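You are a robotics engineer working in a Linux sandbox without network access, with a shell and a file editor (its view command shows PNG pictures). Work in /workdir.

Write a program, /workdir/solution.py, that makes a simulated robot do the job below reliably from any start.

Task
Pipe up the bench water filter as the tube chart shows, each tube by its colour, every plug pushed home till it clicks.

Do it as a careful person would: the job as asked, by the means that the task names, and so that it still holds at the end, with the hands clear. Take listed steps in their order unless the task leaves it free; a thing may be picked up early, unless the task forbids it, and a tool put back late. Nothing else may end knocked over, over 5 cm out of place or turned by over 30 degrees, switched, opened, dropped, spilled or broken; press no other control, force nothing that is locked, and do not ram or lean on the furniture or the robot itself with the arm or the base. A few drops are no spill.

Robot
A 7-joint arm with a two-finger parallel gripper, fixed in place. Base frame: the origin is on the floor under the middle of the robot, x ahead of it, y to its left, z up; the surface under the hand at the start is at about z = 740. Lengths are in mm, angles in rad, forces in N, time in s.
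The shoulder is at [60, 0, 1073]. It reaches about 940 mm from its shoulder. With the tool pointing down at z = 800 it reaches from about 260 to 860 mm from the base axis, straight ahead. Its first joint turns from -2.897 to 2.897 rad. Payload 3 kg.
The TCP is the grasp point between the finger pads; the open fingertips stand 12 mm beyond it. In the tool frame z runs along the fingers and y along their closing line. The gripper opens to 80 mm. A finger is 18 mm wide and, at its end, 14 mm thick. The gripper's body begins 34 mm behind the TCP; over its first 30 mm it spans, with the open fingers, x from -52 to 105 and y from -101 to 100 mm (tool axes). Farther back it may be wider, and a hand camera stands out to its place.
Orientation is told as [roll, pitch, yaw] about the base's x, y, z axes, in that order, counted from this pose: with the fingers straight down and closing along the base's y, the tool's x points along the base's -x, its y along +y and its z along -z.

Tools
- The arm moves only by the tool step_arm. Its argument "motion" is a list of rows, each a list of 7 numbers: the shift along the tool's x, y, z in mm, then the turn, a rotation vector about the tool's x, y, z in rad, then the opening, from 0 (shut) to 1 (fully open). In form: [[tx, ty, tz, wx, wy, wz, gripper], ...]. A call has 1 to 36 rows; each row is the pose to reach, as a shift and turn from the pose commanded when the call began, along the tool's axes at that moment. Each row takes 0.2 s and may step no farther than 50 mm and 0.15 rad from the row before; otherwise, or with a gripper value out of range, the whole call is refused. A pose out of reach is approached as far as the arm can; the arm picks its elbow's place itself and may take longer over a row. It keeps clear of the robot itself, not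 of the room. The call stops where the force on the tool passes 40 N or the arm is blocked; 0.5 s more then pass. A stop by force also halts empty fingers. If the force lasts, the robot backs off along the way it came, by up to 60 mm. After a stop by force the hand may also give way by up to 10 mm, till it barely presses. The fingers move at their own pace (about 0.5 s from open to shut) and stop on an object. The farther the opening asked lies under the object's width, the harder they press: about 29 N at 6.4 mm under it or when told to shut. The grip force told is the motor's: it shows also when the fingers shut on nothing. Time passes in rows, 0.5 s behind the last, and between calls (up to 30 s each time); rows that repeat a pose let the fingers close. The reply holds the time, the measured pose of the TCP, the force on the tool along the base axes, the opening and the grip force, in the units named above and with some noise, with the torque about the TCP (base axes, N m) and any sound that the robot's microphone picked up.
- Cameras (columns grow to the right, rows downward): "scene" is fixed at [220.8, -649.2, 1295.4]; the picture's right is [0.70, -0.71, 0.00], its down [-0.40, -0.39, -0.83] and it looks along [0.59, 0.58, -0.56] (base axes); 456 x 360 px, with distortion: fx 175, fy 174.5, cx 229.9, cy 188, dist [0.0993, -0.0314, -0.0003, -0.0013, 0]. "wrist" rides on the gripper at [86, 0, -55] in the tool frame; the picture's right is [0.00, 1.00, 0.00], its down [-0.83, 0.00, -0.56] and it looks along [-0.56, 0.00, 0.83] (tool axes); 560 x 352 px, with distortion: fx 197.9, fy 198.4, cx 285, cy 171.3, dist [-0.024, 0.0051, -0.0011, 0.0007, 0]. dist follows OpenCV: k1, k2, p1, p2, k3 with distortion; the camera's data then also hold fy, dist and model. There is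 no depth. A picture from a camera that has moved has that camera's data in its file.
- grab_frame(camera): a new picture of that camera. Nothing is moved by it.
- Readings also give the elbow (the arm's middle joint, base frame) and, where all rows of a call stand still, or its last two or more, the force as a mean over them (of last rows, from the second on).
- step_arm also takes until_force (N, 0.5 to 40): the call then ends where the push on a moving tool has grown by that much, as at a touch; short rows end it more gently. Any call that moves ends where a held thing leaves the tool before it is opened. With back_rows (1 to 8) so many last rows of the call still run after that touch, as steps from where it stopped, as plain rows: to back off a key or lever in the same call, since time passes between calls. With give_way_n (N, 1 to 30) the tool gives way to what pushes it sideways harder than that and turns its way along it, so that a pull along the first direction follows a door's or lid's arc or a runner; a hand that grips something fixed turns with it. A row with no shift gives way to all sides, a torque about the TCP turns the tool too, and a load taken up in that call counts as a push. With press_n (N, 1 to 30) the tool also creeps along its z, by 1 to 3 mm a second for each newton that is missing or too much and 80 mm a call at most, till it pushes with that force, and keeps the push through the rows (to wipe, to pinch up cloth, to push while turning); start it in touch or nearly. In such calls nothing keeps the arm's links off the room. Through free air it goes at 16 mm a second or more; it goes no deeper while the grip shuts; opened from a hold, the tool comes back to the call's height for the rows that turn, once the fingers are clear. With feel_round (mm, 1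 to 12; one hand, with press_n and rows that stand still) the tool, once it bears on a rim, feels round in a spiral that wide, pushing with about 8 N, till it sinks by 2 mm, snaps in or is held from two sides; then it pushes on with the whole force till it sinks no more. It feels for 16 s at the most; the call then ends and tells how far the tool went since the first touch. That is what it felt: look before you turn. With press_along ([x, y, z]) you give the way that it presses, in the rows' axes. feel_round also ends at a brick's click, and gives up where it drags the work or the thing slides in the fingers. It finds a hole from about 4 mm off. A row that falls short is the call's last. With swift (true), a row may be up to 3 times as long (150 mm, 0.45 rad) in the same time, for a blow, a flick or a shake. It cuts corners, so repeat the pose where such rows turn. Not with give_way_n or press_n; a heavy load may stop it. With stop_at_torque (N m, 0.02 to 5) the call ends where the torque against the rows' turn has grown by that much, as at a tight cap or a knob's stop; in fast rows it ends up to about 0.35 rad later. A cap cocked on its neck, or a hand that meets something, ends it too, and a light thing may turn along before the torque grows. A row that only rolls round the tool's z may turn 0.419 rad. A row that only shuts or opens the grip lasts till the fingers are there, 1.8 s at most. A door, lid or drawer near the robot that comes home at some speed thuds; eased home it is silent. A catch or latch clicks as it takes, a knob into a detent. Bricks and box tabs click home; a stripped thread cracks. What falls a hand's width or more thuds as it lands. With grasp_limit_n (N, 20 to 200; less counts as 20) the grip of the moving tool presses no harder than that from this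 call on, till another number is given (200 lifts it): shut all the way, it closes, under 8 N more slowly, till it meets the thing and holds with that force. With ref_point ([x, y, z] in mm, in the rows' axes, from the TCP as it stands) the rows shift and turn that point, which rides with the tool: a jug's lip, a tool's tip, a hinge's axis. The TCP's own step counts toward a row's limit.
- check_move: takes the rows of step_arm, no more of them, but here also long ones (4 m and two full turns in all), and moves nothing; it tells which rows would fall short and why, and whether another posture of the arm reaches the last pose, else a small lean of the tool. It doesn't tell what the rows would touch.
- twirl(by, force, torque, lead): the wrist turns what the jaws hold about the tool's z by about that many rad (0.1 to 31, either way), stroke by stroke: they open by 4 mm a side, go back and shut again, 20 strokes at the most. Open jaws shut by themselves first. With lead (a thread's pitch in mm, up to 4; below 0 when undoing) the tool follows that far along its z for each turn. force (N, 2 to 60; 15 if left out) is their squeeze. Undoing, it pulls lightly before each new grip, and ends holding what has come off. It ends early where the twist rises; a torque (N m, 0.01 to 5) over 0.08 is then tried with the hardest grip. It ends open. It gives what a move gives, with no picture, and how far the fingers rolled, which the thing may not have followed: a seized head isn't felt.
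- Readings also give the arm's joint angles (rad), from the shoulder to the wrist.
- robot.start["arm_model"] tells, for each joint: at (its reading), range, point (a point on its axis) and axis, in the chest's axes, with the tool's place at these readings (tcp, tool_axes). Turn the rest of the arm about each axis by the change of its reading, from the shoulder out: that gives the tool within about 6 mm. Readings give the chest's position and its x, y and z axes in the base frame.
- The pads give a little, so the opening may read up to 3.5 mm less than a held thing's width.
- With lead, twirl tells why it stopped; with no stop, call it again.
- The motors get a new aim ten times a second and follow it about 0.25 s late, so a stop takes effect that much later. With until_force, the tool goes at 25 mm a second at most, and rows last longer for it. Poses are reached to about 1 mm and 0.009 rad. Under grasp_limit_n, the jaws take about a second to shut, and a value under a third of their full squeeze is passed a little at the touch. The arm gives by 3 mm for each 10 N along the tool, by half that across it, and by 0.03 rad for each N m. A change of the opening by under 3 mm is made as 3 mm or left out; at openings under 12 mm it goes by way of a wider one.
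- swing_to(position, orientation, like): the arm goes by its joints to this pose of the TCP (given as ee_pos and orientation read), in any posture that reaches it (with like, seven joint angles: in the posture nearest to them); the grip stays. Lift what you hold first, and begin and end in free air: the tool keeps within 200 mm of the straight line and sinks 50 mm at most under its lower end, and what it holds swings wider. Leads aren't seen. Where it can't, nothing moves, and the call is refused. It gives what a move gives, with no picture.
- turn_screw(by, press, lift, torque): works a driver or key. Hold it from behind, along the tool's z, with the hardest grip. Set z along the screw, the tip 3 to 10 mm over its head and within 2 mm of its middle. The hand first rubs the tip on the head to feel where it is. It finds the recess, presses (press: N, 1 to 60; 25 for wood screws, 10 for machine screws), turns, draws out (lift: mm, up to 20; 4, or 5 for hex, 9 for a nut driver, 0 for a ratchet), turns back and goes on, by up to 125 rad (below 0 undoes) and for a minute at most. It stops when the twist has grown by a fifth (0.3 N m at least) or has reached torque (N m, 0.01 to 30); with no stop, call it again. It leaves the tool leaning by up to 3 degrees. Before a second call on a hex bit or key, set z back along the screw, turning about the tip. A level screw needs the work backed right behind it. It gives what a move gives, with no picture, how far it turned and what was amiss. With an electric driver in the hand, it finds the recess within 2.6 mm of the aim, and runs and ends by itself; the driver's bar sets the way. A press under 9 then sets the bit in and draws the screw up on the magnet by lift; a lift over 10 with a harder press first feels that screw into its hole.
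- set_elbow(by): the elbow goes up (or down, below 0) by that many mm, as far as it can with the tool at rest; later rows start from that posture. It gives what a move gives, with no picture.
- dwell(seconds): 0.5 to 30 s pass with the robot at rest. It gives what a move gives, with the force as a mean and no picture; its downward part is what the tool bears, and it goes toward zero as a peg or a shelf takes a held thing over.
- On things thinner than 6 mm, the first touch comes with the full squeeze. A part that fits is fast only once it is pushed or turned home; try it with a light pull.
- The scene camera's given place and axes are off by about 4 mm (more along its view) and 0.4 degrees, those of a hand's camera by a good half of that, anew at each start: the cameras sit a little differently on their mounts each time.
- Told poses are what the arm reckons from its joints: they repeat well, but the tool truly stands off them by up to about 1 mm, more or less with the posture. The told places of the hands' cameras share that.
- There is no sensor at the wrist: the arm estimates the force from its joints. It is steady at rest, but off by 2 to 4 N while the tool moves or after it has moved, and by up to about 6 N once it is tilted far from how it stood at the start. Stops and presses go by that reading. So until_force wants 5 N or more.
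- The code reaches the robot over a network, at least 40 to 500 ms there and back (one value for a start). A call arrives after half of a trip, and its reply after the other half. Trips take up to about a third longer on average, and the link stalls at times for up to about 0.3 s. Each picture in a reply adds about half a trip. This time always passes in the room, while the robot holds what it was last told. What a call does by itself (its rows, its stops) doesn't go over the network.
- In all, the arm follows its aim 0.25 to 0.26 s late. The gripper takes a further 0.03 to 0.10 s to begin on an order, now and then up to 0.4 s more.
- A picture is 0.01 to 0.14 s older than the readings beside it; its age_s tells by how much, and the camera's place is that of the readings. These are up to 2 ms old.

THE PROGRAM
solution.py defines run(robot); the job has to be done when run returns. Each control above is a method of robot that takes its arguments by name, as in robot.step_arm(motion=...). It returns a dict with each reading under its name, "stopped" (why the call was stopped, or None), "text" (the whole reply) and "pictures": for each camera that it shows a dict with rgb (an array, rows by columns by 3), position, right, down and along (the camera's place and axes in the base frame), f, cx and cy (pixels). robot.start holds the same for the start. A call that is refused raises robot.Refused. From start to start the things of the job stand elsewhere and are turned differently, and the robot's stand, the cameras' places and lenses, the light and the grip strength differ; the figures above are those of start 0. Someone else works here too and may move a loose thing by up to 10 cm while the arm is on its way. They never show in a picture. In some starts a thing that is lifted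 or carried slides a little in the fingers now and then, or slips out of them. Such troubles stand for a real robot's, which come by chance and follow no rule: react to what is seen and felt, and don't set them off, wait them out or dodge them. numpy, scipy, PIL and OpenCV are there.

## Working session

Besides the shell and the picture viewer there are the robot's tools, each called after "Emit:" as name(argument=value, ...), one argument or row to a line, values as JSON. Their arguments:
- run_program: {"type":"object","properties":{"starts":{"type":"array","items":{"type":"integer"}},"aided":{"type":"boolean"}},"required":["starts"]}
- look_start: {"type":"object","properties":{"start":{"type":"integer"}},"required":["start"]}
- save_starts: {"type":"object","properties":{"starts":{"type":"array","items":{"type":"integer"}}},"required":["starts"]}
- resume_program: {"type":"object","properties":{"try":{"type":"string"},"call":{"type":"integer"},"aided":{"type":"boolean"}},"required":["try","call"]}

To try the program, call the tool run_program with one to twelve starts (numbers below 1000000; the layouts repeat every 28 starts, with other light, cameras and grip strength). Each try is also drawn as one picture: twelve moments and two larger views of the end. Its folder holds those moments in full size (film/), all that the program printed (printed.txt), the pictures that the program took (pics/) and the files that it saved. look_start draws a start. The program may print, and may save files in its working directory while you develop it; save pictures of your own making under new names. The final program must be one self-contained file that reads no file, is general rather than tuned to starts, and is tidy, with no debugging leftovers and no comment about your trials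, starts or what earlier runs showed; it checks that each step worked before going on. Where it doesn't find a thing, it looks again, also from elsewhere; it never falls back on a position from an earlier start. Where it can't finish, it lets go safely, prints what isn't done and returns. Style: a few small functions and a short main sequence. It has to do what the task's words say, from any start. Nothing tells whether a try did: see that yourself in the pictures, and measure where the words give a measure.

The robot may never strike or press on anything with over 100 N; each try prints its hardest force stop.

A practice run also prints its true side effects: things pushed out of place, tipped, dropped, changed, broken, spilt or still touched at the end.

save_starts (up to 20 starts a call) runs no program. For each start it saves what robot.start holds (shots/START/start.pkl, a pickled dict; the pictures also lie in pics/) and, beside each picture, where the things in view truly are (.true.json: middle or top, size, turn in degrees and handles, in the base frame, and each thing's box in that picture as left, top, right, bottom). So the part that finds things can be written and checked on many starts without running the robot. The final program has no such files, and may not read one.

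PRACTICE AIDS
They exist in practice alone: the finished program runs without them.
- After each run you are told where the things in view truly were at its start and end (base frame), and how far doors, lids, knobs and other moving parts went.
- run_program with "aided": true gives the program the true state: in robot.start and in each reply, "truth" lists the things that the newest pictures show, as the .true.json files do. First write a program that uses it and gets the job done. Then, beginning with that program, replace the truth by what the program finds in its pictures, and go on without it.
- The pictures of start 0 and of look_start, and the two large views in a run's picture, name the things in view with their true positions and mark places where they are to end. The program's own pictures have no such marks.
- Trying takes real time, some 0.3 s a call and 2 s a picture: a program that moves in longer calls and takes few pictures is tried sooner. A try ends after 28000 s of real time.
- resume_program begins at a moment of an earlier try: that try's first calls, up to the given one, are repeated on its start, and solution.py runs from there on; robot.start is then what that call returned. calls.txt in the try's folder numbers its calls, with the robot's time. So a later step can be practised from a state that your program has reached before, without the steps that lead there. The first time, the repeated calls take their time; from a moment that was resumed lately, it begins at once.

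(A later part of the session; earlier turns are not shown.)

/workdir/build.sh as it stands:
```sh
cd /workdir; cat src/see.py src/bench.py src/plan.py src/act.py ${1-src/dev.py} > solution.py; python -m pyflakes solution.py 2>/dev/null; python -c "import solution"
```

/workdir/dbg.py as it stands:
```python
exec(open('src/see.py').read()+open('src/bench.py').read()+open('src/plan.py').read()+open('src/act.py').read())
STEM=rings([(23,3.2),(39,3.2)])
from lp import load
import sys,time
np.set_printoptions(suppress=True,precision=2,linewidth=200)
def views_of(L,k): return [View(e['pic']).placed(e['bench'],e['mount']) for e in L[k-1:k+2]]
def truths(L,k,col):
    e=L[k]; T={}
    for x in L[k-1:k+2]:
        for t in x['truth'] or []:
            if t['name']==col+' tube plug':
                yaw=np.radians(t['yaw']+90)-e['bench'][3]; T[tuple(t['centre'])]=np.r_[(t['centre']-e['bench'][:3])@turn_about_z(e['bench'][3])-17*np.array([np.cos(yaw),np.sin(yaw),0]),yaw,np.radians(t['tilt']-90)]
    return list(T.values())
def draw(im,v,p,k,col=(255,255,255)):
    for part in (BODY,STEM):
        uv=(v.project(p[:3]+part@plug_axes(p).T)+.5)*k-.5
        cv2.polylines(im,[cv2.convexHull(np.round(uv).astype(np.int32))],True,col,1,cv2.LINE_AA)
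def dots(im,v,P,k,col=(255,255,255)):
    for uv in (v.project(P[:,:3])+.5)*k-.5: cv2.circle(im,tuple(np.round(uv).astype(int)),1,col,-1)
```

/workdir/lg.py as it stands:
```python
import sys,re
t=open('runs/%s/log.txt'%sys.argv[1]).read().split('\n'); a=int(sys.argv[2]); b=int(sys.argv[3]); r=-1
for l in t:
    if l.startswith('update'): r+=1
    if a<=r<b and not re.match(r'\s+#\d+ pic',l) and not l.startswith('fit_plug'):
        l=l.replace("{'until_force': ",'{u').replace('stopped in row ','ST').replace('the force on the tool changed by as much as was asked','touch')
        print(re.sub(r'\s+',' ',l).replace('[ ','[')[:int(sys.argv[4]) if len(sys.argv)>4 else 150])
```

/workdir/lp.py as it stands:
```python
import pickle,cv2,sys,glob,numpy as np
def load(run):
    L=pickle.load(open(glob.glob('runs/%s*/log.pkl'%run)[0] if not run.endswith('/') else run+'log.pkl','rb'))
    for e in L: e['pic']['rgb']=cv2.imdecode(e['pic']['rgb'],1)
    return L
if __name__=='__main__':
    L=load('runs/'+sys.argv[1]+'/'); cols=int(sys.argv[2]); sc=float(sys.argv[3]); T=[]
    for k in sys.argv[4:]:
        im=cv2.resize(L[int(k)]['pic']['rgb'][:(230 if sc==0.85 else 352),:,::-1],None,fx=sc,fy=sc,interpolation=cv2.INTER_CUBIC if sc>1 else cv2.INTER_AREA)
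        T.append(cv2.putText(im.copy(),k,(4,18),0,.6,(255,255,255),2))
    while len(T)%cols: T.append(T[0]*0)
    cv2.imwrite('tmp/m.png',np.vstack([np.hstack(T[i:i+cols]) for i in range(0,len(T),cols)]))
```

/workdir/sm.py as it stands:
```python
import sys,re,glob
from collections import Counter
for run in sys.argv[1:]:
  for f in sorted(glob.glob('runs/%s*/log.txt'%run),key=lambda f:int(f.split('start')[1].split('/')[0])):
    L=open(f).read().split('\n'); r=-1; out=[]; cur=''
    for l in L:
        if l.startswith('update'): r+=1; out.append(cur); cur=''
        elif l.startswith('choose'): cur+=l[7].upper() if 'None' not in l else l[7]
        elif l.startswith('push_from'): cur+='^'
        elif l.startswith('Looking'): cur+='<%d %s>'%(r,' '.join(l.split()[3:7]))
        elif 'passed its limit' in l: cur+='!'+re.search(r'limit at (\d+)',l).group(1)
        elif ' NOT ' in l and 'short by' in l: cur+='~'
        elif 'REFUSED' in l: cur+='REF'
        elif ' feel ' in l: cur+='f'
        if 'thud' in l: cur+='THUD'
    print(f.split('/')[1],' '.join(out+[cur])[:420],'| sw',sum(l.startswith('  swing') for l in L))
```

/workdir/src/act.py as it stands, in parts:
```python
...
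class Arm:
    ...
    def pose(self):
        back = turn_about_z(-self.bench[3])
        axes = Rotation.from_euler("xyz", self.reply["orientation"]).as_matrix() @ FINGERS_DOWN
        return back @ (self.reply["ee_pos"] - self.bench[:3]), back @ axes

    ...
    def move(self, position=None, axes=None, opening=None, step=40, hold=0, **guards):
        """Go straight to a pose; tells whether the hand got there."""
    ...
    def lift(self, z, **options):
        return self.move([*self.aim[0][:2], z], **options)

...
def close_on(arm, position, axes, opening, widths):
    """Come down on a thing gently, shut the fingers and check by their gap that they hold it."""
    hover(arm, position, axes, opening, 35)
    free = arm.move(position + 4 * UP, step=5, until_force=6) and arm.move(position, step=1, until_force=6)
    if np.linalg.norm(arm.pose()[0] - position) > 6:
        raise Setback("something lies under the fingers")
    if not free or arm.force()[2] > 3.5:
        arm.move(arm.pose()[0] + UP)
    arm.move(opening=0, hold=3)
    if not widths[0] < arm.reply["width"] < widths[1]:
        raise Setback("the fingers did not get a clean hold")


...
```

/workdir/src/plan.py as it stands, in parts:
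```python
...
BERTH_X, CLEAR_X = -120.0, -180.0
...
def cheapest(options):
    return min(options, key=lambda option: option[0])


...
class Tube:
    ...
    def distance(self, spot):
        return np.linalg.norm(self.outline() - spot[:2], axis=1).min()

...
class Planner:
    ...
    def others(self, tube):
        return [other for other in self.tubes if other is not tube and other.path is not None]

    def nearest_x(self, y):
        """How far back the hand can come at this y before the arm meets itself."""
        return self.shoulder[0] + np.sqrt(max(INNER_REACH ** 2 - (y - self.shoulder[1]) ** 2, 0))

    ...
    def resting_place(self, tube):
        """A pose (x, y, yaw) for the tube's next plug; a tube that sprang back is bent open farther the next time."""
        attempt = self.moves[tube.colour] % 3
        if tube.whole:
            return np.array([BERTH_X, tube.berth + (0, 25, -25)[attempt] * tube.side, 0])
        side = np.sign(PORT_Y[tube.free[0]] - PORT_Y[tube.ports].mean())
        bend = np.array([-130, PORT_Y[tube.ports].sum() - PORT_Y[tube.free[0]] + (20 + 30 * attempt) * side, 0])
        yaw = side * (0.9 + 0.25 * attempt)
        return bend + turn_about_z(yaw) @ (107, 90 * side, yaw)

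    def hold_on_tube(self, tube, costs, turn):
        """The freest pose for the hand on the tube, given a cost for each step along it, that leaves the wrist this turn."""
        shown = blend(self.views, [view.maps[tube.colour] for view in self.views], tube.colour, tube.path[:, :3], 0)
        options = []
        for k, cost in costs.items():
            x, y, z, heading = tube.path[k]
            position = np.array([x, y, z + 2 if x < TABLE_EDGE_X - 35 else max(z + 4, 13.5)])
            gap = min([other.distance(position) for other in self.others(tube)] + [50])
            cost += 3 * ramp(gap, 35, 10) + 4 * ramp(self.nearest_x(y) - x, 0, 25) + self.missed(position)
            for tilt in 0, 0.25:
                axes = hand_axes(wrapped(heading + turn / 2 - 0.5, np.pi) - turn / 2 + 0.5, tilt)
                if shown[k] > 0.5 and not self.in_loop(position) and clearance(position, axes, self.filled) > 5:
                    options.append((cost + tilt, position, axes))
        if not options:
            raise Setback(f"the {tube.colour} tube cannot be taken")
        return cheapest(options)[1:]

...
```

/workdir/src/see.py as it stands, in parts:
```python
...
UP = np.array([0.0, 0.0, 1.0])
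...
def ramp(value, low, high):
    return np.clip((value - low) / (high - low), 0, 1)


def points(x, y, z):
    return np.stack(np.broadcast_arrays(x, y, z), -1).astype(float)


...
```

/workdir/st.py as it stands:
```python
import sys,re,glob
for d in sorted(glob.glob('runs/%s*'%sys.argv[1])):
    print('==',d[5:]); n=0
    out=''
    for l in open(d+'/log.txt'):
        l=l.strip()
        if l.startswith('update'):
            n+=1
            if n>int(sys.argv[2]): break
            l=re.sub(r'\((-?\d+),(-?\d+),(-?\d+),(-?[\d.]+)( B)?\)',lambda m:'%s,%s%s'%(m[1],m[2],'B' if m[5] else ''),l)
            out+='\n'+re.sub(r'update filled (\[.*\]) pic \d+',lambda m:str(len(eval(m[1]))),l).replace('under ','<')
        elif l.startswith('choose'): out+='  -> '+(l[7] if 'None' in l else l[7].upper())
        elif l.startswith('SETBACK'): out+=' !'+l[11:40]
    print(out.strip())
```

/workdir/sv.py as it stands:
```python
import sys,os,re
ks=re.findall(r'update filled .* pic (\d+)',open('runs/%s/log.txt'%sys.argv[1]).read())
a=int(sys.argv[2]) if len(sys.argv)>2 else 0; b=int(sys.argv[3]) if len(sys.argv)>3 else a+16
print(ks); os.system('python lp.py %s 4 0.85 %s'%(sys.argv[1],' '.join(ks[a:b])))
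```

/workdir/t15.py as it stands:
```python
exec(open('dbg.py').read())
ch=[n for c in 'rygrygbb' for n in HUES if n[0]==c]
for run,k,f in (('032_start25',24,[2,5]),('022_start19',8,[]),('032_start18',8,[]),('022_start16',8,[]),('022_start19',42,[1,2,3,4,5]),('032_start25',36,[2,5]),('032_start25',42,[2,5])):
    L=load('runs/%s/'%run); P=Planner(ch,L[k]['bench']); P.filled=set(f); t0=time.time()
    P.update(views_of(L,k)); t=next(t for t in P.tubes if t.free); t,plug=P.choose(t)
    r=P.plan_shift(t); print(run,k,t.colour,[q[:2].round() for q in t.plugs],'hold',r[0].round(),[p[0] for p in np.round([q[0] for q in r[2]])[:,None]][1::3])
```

Emit:
run_program(
  starts=[25,19,18,16,53,47],
  aided=true,
)

```text
start 25: the program ran to its end; ended at 864 s after 416 calls; force stops 1, the hardest at 40 N; side effects: none; picture: runs/033_start25/film.png
truly, at the start (base frame, mm): red tube middle [240.0, 266.0, 744.0]; red tube plug middle [195.0, 365.0, 748.0], turned -6.0 degrees; red tube plug middle [305.0, 354.0, 748.0], turned -6.0 degrees; yellow tube middle [371.0, 137.0, 744.0]; yellow tube plug middle [403.0, 240.0, 748.0], turned -46.0 degrees; yellow tube plug middle [467.0, 175.0, 748.0], turned -37.0 degrees; green tube middle [412.0, 165.0, 746.0]; green tube plug middle [515.0, 224.0, 748.0], turned -89.0 degrees; green tube plug middle [495.0, 81.0, 749.0], turned -105.0 degrees; blue tube middle [569.0, 21.0, 744.0]; blue tube plug middle [647.0, 98.0, 748.0], turned -76.0 degrees; blue tube plug middle [675.0, -9.0, 748.0], turned -76.0 degrees
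truly, at the end (base frame, mm): red tube middle [367.0, 315.0, 772.0]; red tube plug middle [368.0, 439.0, 780.0], turned -45.0 degrees; red tube plug middle [491.0, 317.0, 780.0], turned -45.0 degrees; yellow tube middle [407.0, 273.0, 770.0]; yellow tube plug middle [413.0, 394.0, 780.0], turned -44.0 degrees; yellow tube plug middle [529.0, 279.0, 780.0], turned -45.0 degrees; green tube middle [447.0, 235.0, 768.0]; green tube plug middle [451.0, 356.0, 780.0], turned -44.0 degrees; green tube plug middle [568.0, 239.0, 780.0], turned -45.0 degrees; blue tube middle [561.0, 112.0, 768.0]; blue tube plug middle [606.0, 201.0, 780.0], turned -45.0 degrees; blue tube plug middle [651.0, 156.0, 780.0], turned -45.0 degrees
All eight plugs have clicked home. | setbacks 7 shifts 9 behind 0

start 19: the program ran to its end; ended at 574 s after 269 calls; force stops 0; side effects: none; picture: runs/033_start19/film.png
truly, at the start (base frame, mm): red tube middle [293.0, 224.0, 743.0]; red tube plug middle [373.0, 298.0, 748.0], turned -17.0 degrees; yellow tube middle [322.0, 362.0, 745.0]; yellow tube plug middle [385.0, 447.0, 748.0], turned -65.0 degrees; yellow tube plug middle [431.0, 347.0, 748.0], turned -65.0 degrees; green tube middle [477.0, 126.0, 744.0]; green tube plug middle [477.0, 235.0, 748.0], turned -31.0 degrees; green tube plug middle [572.0, 179.0, 748.0], turned -30.0 degrees; blue tube middle [563.0, 29.0, 744.0]; blue tube plug middle [604.0, 131.0, 748.0], turned -52.0 degrees; blue tube plug middle [671.0, 44.0, 748.0], turned -52.0 degrees
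truly, at the end (base frame, mm): red tube middle [403.0, 350.0, 773.0]; red tube plug middle [404.0, 474.0, 780.0], turned -45.0 degrees; red tube plug middle [526.0, 352.0, 780.0], turned -45.0 degrees; yellow tube middle [442.0, 312.0, 771.0]; yellow tube plug middle [448.0, 430.0, 780.0], turned -45.0 degrees; yellow tube plug middle [564.0, 314.0, 780.0], turned -45.0 degrees; green tube middle [482.0, 270.0, 767.0]; green tube plug middle [487.0, 392.0, 780.0], turned -45.0 degrees; green tube plug middle [604.0, 274.0, 780.0], turned -45.0 degrees; blue tube middle [597.0, 147.0, 769.0]; blue tube plug middle [642.0, 236.0, 780.0], turned -45.0 degrees; blue tube plug middle [687.0, 192.0, 780.0], turned -45.0 degrees
All eight plugs have clicked home. | setbacks 0 shifts 3 behind 0

start 18: the program ran to its end; ended at 541 s after 276 calls; force stops 0; side effects: none; picture: runs/033_start18/film.png
truly, at the start (base frame, mm): red tube middle [278.0, 336.0, 744.0]; red tube plug middle [294.0, 444.0, 748.0], turned -39.0 degrees; red tube plug middle [380.0, 375.0, 748.0], turned -39.0 degrees; yellow tube middle [305.0, 220.0, 745.0]; yellow tube plug middle [276.0, 330.0, 749.0], turned -15.0 degrees; yellow tube plug middle [399.0, 288.0, 748.0], turned -26.0 degrees; green tube middle [418.0, 148.0, 744.0]; green tube plug middle [436.0, 256.0, 748.0], turned -40.0 degrees; green tube plug middle [521.0, 186.0, 748.0], turned -40.0 degrees; blue tube middle [558.0, 2.0, 744.0]; blue tube plug middle [557.0, 112.0, 748.0], turned -30.0 degrees; blue tube plug middle [652.0, 57.0, 748.0], turned -30.0 degrees
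truly, at the end (base frame, mm): red tube middle [332.0, 350.0, 773.0]; red tube plug middle [333.0, 474.0, 780.0], turned -45.0 degrees; red tube plug middle [455.0, 352.0, 780.0], turned -46.0 degrees; yellow tube middle [372.0, 309.0, 770.0]; yellow tube plug middle [378.0, 430.0, 780.0], turned -45.0 degrees; yellow tube plug middle [493.0, 314.0, 780.0], turned -46.0 degrees; green tube middle [411.0, 270.0, 768.0]; green tube plug middle [416.0, 392.0, 780.0], turned -45.0 degrees; green tube plug middle [533.0, 274.0, 780.0], turned -45.0 degrees; blue tube middle [526.0, 147.0, 769.0]; blue tube plug middle [571.0, 236.0, 780.0], turned -45.0 degrees; blue tube plug middle [616.0, 192.0, 780.0], turned -45.0 degrees
All eight plugs have clicked home. | setbacks 0 shifts 3 behind 0

start 16: the program ran to its end; ended at 609 s after 271 calls; force stops 0; side effects: none; picture: runs/033_start16/film.png
truly, at the start (base frame, mm): red tube middle [290.0, 341.0, 744.0]; red tube plug middle [312.0, 449.0, 748.0], turned -42.0 degrees; red tube plug middle [394.0, 375.0, 748.0], turned -42.0 degrees; yellow tube middle [541.0, 147.0, 746.0]; yellow tube plug middle [497.0, 244.0, 748.0], turned -7.0 degrees; green tube middle [561.0, 130.0, 744.0]; green tube plug middle [565.0, 240.0, 748.0], turned -32.0 degrees; blue tube middle [737.0, 17.0, 744.0]; blue tube plug middle [731.0, 127.0, 748.0], turned -27.0 degrees; blue tube plug middle [829.0, 77.0, 748.0], turned -27.0 degrees
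truly, at the end (base frame, mm): red tube middle [473.0, 350.0, 772.0]; red tube plug middle [474.0, 474.0, 780.0], turned -45.0 degrees; red tube plug middle [597.0, 352.0, 780.0], turned -45.0 degrees; yellow tube middle [513.0, 308.0, 770.0]; yellow tube plug middle [519.0, 430.0, 780.0], turned -44.0 degrees; yellow tube plug middle [635.0, 314.0, 780.0], turned -45.0 degrees; green tube middle [553.0, 270.0, 767.0]; green tube plug middle [557.0, 392.0, 780.0], turned -44.0 degrees; green tube plug middle [674.0, 274.0, 780.0], turned -45.0 degrees; blue tube middle [668.0, 147.0, 769.0]; blue tube plug middle [713.0, 236.0, 780.0], turned -45.0 degrees; blue tube plug middle [757.0, 192.0, 780.0], turned -45.0 degrees
All eight plugs have clicked home. | setbacks 0 shifts 3 behind 0

start 53: the program ran to its end; ended at 715 s after 363 calls; force stops 0; side effects: none; picture: runs/033_start53/film.png
truly, at the start (base frame, mm): red tube middle [240.0, 266.0, 744.0]; red tube plug middle [195.0, 365.0, 748.0], turned -6.0 degrees; red tube plug middle [305.0, 354.0, 748.0], turned -6.0 degrees; yellow tube middle [371.0, 137.0, 744.0]; yellow tube plug middle [404.0, 240.0, 748.0], turned -46.0 degrees; yellow tube plug middle [467.0, 175.0, 748.0], turned -37.0 degrees; green tube middle [412.0, 164.0, 746.0]; green tube plug middle [515.0, 224.0, 748.0], turned -89.0 degrees; green tube plug middle [495.0, 81.0, 749.0], turned -105.0 degrees; blue tube middle [569.0, 21.0, 744.0]; blue tube plug middle [647.0, 98.0, 748.0], turned -76.0 degrees; blue tube plug middle [675.0, -9.0, 748.0], turned -76.0 degrees
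truly, at the end (base frame, mm): red tube middle [367.0, 315.0, 772.0]; red tube plug middle [368.0, 439.0, 780.0], turned -45.0 degrees; red tube plug middle [491.0, 317.0, 780.0], turned -45.0 degrees; yellow tube middle [407.0, 273.0, 770.0]; yellow tube plug middle [413.0, 395.0, 780.0], turned -45.0 degrees; yellow tube plug middle [529.0, 279.0, 780.0], turned -45.0 degrees; green tube middle [446.0, 235.0, 767.0]; green tube plug middle [451.0, 356.0, 780.0], turned -45.0 degrees; green tube plug middle [568.0, 239.0, 780.0], turned -46.0 degrees; blue tube middle [561.0, 112.0, 768.0]; blue tube plug middle [606.0, 201.0, 780.0], turned -46.0 degrees; blue tube plug middle [651.0, 156.0, 780.0], turned -44.0 degrees
All eight plugs have clicked home. | setbacks 5 shifts 8 behind 0

start 47: the program ran to its end; ended at 496 s after 252 calls; force stops 0; side effects: none; picture: runs/033_start47/film.png
truly, at the start (base frame, mm): red tube middle [293.0, 224.0, 743.0]; red tube plug middle [266.0, 330.0, 748.0], turned -16.0 degrees; red tube plug middle [373.0, 298.0, 748.0], turned -17.0 degrees; yellow tube middle [322.0, 362.0, 745.0]; yellow tube plug middle [385.0, 447.0, 748.0], turned -65.0 degrees; yellow tube plug middle [431.0, 347.0, 748.0], turned -65.0 degrees; green tube middle [477.0, 126.0, 744.0]; green tube plug middle [477.0, 235.0, 748.0], turned -31.0 degrees; green tube plug middle [572.0, 180.0, 748.0], turned -30.0 degrees; blue tube middle [563.0, 29.0, 744.0]; blue tube plug middle [604.0, 131.0, 748.0], turned -52.0 degrees; blue tube plug middle [671.0, 44.0, 748.0], turned -52.0 degrees
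truly, at the end (base frame, mm): red tube middle [402.0, 350.0, 773.0]; red tube plug middle [404.0, 475.0, 780.0], turned -45.0 degrees; red tube plug middle [526.0, 352.0, 780.0], turned -45.0 degrees; yellow tube middle [441.0, 312.0, 771.0]; yellow tube plug middle [448.0, 430.0, 780.0], turned -45.0 degrees; yellow tube plug middle [564.0, 314.0, 780.0], turned -45.0 degrees; green tube middle [482.0, 270.0, 768.0]; green tube plug middle [486.0, 392.0, 780.0], turned -45.0 degrees; green tube plug middle [604.0, 275.0, 780.0], turned -45.0 degrees; blue tube middle [596.0, 147.0, 771.0]; blue tube plug middle [642.0, 236.0, 780.0], turned -46.0 degrees; blue tube plug middle [686.0, 192.0, 780.0], turned -45.0 degrees
All eight plugs have clicked home. | setbacks 0 shifts 2 behind 0
```

```bash
cd /workdir; python sm.py 033 | cut -c1-400; python st.py 033_start25 16 | cut -c1-150;  python st.py 033_start53 12 | cut -c1-150; grep -h "passed its limit" runs/033*/log.txt runs/032*/log.txt | sed 's/  */ /g' | cut -c1-130; python sv.py 033_start25 4 16 >/dev/null
```

```text
033_start16  r r y G Gf Y Y Rf R Bf B  | sw 7
033_start18 ~~ y G G Y y Y r Rf~~ R B B  | sw 15
033_start19  r r y G G Yf Y R R Bf B  | sw 10
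033_start25 ~ r g G<2 lies under the fingers> G<3 lies under the fingers> g<4 tube slipped out or> g<5 fingers did not get> g<6 fingers did not get> g<7 fingers did not get> G G<9 plug has slid in> g G y Y Y R R b!40 Bf B  | sw 15
033_start47  r y G G Y Y R R B B  | sw 10
033_start53 ~ r g g<2 tube slipped out or> G<3 lies under the fingers> g<4 fingers did not get> g<5 fingers did not get> g<6 fingers did not get> G G y Y Y R R b Bf B  | sw 16
== 033_start25
0 g -68,-44 -179,-128 | y(<g) -140,-58 -140,34 | r -125,174 -194,260 | b -65,-230 -121,-324  -> r
0 g -68,-44 -179,-128 | y(<g) -140,-58 -139,35 | r -113,356 -115,443 | b -65,-230 -121,-325  -> g
0 g -120,25 -116,-84 | y(<g) -140,-59 -143,50 | r -113,356 -115,443 | b -65,-230 -121,-325  -> G !pick something lies under the
0 g -120,26 -116,-84 | y(<g) -140,-59 -143,49 | r -113,356 -115,443 | b -65,-230 -121,-325  -> G !pick something lies under the
0 g -120,26 -116,-84 | y(<g) -140,-59 -144,49 | r -113,356 -115,443 | b -65,-230 -121,-325  -> g !shift the tube slipped out or
0 g -121,25 -122,-88 | y(<g) -135,-61 -141,50 | r -113,356 -115,443 | b -65,-230 -121,-325  -> g !shift the fingers did not get
0 g -122,25 -122,-88 | y(<g) -135,-61 -141,50 | r -113,356 -114,443 | b -66,-230 -121,-325  -> g !shift the fingers did not get
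0 g -122,25 -122,-88 | y(<g) -134,-61 -141,50 | r -113,356 -115,443 | b -65,-230 -121,-325  -> g !shift the fingers did not get
0 g -121,15 -122,-88 | y(<g) -135,-61 -142,57 | r -113,356 -114,443 | b -65,-230 -121,-325  -> G
1 g -150,-86 | y(<g) -135,-60 -143,57 | r -113,356 -115,443 | b -65,-230 -121,-325  -> G !seen_in_hand the plug has sli
1 g -136,-74 | y(<g) -133,-60 -142,57 | r -113,356 -114,443 | b -66,-230 -121,-325  -> g
1 g -139,-80 | y(<g) -133,-61 -143,57 | r -113,356 -115,443 | b -65,-230 -121,-325  -> G
2 y -132,-60B -143,57B | r -113,356 -115,443 | b -65,-230 -121,-325  -> y
2 y -118,152 -112,269 | r -113,356 -115,443 | b -65,-230 -121,-325  -> Y
3 y -137,127 | r -113,356 -115,443 | b -66,-230 -121,-325  -> Y
4 r -113,356 -115,443 | b -66,-230 -121,-325  -> R
== 033_start53
0 g -67,-45 -178,-128 | y(<g) -140,-58 -139,34 | r -125,174 -194,260 | b -64,-230 -120,-325  -> r
0 g -67,-44 -178,-128 | y(<g) -140,-58 -139,34 | r -114,352 -116,438 | b -65,-230 -120,-325  -> g
0 g -125,29 -119,-89 | y(<g) -140,-59 -142,49 | r -114,352 -115,438 | b -64,-230 -120,-325  -> g !shift the tube slipped out or
0 g -126,27 -128,-92 | y(<g) -135,-61 -144,49 | r -114,352 -115,438 | b -65,-230 -120,-325  -> G !pick something lies under the
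0 g -127,27 -128,-92 | y(<g) -135,-61 -145,50 | r -114,352 -115,439 | b -64,-230 -120,-325  -> g !shift the fingers did not get
0 g -127,27 -128,-92 | y(<g) -135,-61 -145,50 | r -114,352 -116,438 | b -65,-230 -120,-325  -> g !shift the fingers did not get
0 g -126,27 -128,-92 | y(<g) -135,-61 -145,50 | r -114,352 -115,439 | b -64,-230 -120,-325  -> g !shift the fingers did not get
0 g -125,8 -128,-93 | y(<g) -135,-61 -146,55 | r -114,352 -115,439 | b -64,-230 -120,-325  -> G
1 g -156,-81 | y(<g) -135,-61 -147,54 | r -114,352 -116,438 | b -64,-230 -121,-325  -> G
2 y -135,-61B -146,55B | r -114,352 -116,438 | b -64,-230 -120,-325  -> y
2 y -131,141 -112,261 | r -114,352 -116,438 | b -64,-230 -120,-325  -> Y
3 y -136,128 | r -114,352 -115,438 | b -64,-230 -120,-325  -> Y
 #356 t740 to [-197.3 -201.5 13.5] at [-197.9 -200.3 12.2] F [0.9 0.6 0.2] w 6.2 0.3 stopped in row 1: the force on the tool passe
 #697 t1506 to [-200.6 -215.9 13.5] at [-198.9 -215. 12. ] F [-0.4 -1.5 0.6] w 5.0 30.7 stopped in row 1: the force on the tool pa
```

View /workdir/tmp/m.png

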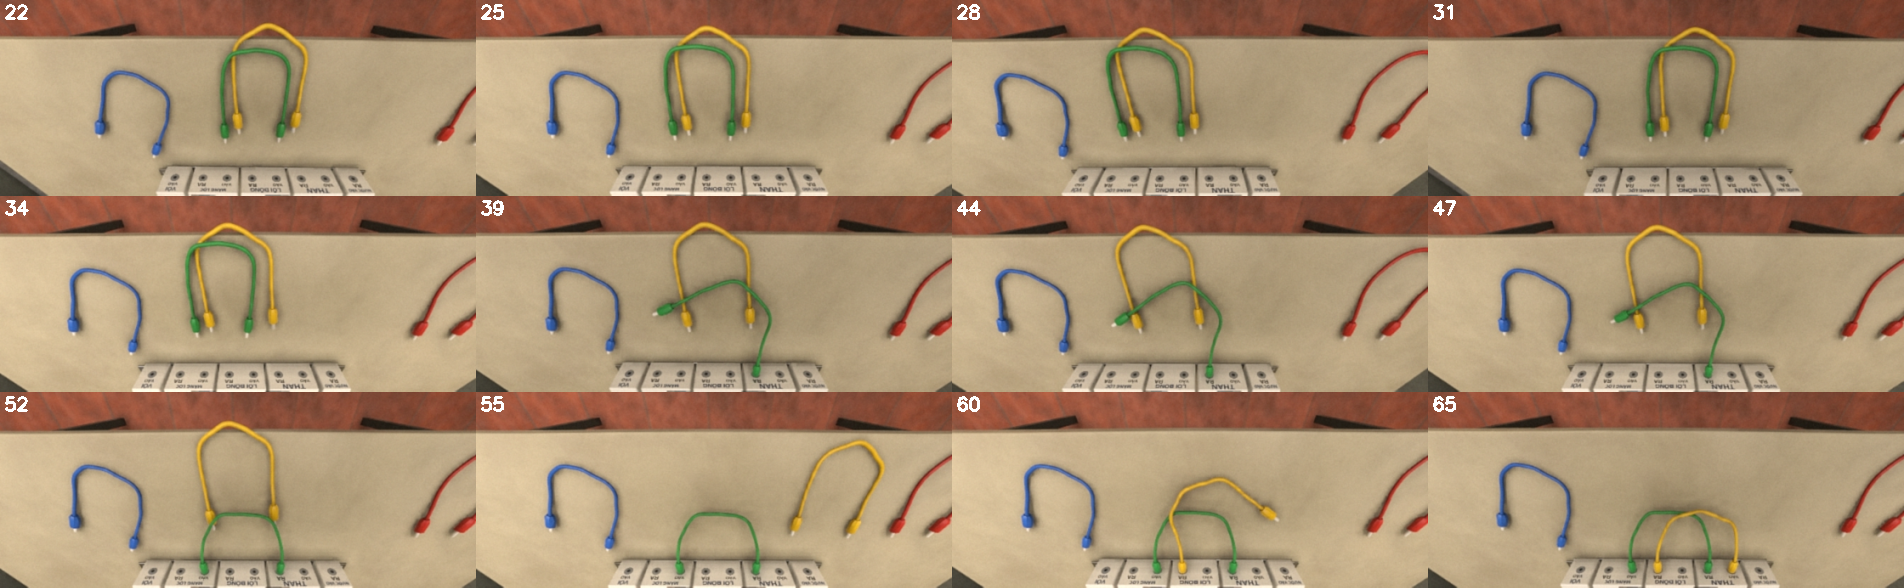

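```bash
cd /workdir && python lg.py 033_start25 2 8 120 | grep -vE "swing|Looking|choose|115\. \]" | cut -c1-125;  python lg.py 033_start25 9 10 120 | grep -vE "swing|Looking|choose|115\. \]" | cut -c1-125
```

```text
update filled [] pic 14 g (-120,25,8,-0.0) (-116,-84,8,0.0) | y(under g) (-140,-59,8,0.1) (-143,50,8,0.0) | r (-113,356,
plan_grasp green [-120. 25.] (0.508, [-113.78 21.46 15. ], 32)
plan_grasp green [-120. 25.] (0.508, [-113.78 21.46 15. ], 32)
plan_grasp green [-120. 25.] (0.513, [-114.21 21.15 15. ], 32)
 #68 t146 to [-114.2 21.2 19. ] at [-114.5 21.8 30.1] F [0.8 -0.1 0.9] w 33.0 0.6 {u6} ST6: touch 
SETBACK in pick something lies under the fingers
update filled [] pic 18 g (-120,26,8,-0.0) (-116,-84,8,0.0) | y(under g) (-140,-59,8,0.1) (-143,49,8,0.0) | r (-113,356,
plan_grasp green [-120. 26.] (0.517, [-113.78 21.54 15. ], 32)
plan_grasp green [-120. 26.] (0.517, [-113.78 21.54 15. ], 32)
plan_grasp green [-120. 25.] (0.495, [-113.74 21.27 15. ], 32)
 #82 t173 to [-113.7 21.3 19. ] at [-114.4 20.4 29.8] F [-0.8 -0.3 3.5] w 32.8 0.1 {u6} ST6: touch 
SETBACK in pick something lies under the fingers
update filled [] pic 22 g (-120,26,9,-0.0) (-116,-84,8,0.0) | y(under g) (-140,-59,8,0.1) (-144,49,8,0.0) | r (-113,356,
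plan_grasp green [-120. 26.] (0.534, [-113.76 25.52 15. ], 32)
plan_shift ([-246.17 -34.64 13.5 ], [-243.67 -67.49 110. ], 1.594, 1.617)
 #94 t199 to [-246.2 -34.6 17.5] at [-245.7 -35.2 18.1] F [-1.2 -0.9 0.9] w 25.8 0.0 {u6} 
 #95 t201 to [-246.2 -34.6 13.5] at [-245.7 -35.2 17. ] F [-2.1 -0.1 2.1] w 26.0 0.9 {u6} ST4: touch 
 #97 t203 to [-245.7 -35.2 18. ] at [-245.8 -34.5 19.4] F [0.4 -0.9 2.5] w 5.0 31.9 
 #98 t204 to [-246.2 -34.6 110. ] at [-246.5 -34.4 16.8] F [-7.4 -1.1 34.6] w 5.2 30.7 {u10} ST1: touch 
 #99 t205 to [-244.7 -34.4 17. ] at [-247. -33.9 17.4] F [-0.9 3.8 9.2] w 5.0 31.0 {u6} ST1: touch 
SETBACK in shift the tube slipped out or is caught
update filled [] pic 25 g (-121,25,8,-0.0) (-122,-88,8,-0.0) | y(under g) (-135,-61,8,0.0) (-141,50,8,0.0) | r (-113,356
plan_grasp green [-121. 25.] (0.633, [-115.47 20.75 15. ], 32)
plan_shift ([-224.96 19.48 13.5 ], [-220.85 37.72 110. ], 0.246, 0.286)
 #110 t230 to [-225. 19.5 17.5] at [-223.6 18.3 19.7] F [-0.8 -0. 0. ] w 26.0 0.1 {u6} 
 #111 t231 to [-225. 19.5 13.5] at [-223.5 18.4 18. ] F [-1.8 -1.2 3.2] w 26.0 0.0 {u6} ST4: touch 
 #113 t234 to [-223.5 18.4 19. ] at [-223.8 18.6 18.8] F [-0.2 0.1 -1.2] w 0.0 23.4 
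SETBACK in shift the fingers did not get a clean hold
update filled [] pic 28 g (-122,25,8,-0.0) (-122,-88,8,-0.0) | y(under g) (-135,-61,8,0.0) (-141,50,8,0.0) | r (-113,356
plan_grasp green [-122. 25.] (0.692, [-115.72 20.69 15. ], 32)
plan_shift ([-209.57 23.3 13.5 ], [-205.26 41.62 110. ], 0.072, 0.119)
 #125 t259 to [-209.6 23.3 17.5] at [-209.9 23.3 18.2] F [0.8 -1. 1.5] w 26.0 0.0 {u6} ST7: touch 
 #127 t262 to [-209.9 23.3 19.2] at [-209.9 23.3 19.3] F [1.5 -0.9 0. ] w 0.0 24.6 
SETBACK in shift the fingers did not get a clean hold
update filled [] pic 31 g (-122,25,8,-0.0) (-122,-88,8,-0.0) | y(under g) (-134,-61,8,0.0) (-141,50,8,0.0) | r (-113,356
plan_grasp green [-122. 25.] (0.718, [-115.63 20.68 15. ], 32)
plan_shift ([-193.51 23.56 13.5 ], [-189.57 42.56 110. ], 0.075, 0.121)
 #139 t288 to [-193.5 23.6 17.5] at [-192.8 23.2 18.5] F [-0.8 -0.6 -0.5] w 25.8 0.2 {u6} ST7: touch 
 #141 t290 to [-192.8 23.2 19.5] at [-192.7 23.6 18.6] F [-0.9 -0.2 -1. ] w 0.0 23.9 
SETBACK in shift the fingers did not get a clean hold
update filled [2] pic 39 g (-150,-86,11,-1.1) | y(under g) (-135,-60,8,0.1) (-143,57,8,0.2) | r (-113,356,9,0.2) (-115,4
 #178 t365 to [-147.2 -92.4 20.5] at [-146.1 -92.8 20.7] F [-0.7 -0.7 1.7] w 30.2 0.0 {u6} 
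 #179 t367 to [-147.2 -92.4 16.5] at [-146.2 -92.7 16.8] F [-0.6 -0.6 2.4] w 30.2 0.0 {u6} 
 #180 t369 to [-147.2 -92.4 16.5] at [-146.3 -92.7 16.7] F [-0.4 -0.4 2.5] w 15.6 30.7 
pick [8.23 -0. 4.1 -0.29]
 #181 t371 to [-147.2 -92.4 70. ] at [-146.4 -92.9 69.9] F [0.4 -0.8 -0.2] w 15.6 30.6 {u10} 
 #182 t376 to [-62. -83. 70.] at [-60.5 -84.2 70.7] F [-0.1 0.8 0.9] w 15.6 31.2 {u10} 
SETBACK in seen_in_hand the plug has slid in the fingers
 #184 t377 to [-62. -83. 70.] at [-60.6 -84.1 70.7] F [-0.1 1.1 0.9] w 15.6 30.6 {u15} 
 #185 t378 to [-62. -83. 70.] at [-60.6 -84.1 70.7] F [-0. 1.1 1. ] w 15.6 30.7 {u10} 
 #186 t381 to [-134. -76.8 70. ] at [-133.5 -77.6 69.7] F [0.4 -0.9 -1.1] w 15.6 30.6 {u10} 
 #187 t384 to [-134. -76.8 17. ] at [-132.4 -77. 30.1] F [-0.8 -1.3 2.3] w 15.6 30.5 {u6} ST10: touch; t 
```

```bash
cd /workdir && python - <<'E'
p=open('src/plan.py').read()
p=p.replace('''    def nearest_x(self, y):''','''    def crowding(self, tube, spot, free, tight):
        """From 0 where the other tubes are at least the free distance from a spot, to 1 at the tight one."""
        return ramp(min([other.distance(spot) for other in self.others(tube)] + [free]), free, tight)

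    def nearest_x(self, y):''')
p=p.replace('''            return np.array([BERTH_X, tube.berth + (0, 25, -25)[attempt] * tube.side, 0])
''','''            places = points(BERTH_X, tube.berth + tube.side * ((0, 25, -25)[attempt] + np.arange(0, 61, 10)), 0)
            return cheapest((self.crowding(tube, place, 50, 20) + 0.04 * k, place) for k, place in enumerate(places))[1]
''')
p=p.replace('''            gap = min([other.distance(position) for other in self.others(tube)] + [50])
            cost += 3 * ramp(gap, 35, 10) + 4''','''            cost += 3 * self.crowding(tube, position, 38, 20) + 4''')
p=p.replace('''"""A pose (x, y, yaw) for the tube's next plug; a tube that sprang back is bent open farther the next time."""''','''"""A pose (x, y, yaw) with room for the tube's next plug. A tube that sprang back is bent open farther."""''')
open('src/plan.py','w').write(p)
a=open('src/act.py').read()
a=a.replace('''        arm.move(arm.pose()[0] + UP)
''','''        arm.move(arm.pose()[0] + UP)
    elif arm.pose()[0][2] < position[2] - 0.6:
        arm.lift(2 * position[2] - arm.pose()[0][2])
''')
a=a.replace('"""Come down on a thing gently, shut the fingers and check by their gap that they hold it."""','"""Come down on a thing gently, shut the fingers clear of the table and check by their gap that they hold it."""')
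open('src/act.py','w').write(a)
E
sh build.sh; python t15.py 2>&1 | sed 's/array//g' | head -3
```

```text
032_start25 24 yellow [([-140.,  -59.]), ([-140.,   36.])] hold [-220.   39.   14.] [([-192.,   39.,  110.]), ([-192.,  262.,  110.])]
022_start19 8 red [([-168.,   90.]), ([-221.,  187.])] hold [-268.  162.   14.] [([-176.,  162.,  110.]), ([-176.,  448.,  110.])]
032_start18 8 yellow [([-108.,   16.]), ([-164.,  130.])] hold [-222.   99.   14.] [([-179.,   99.,  110.]), ([-179.,  268.,  110.])]
```

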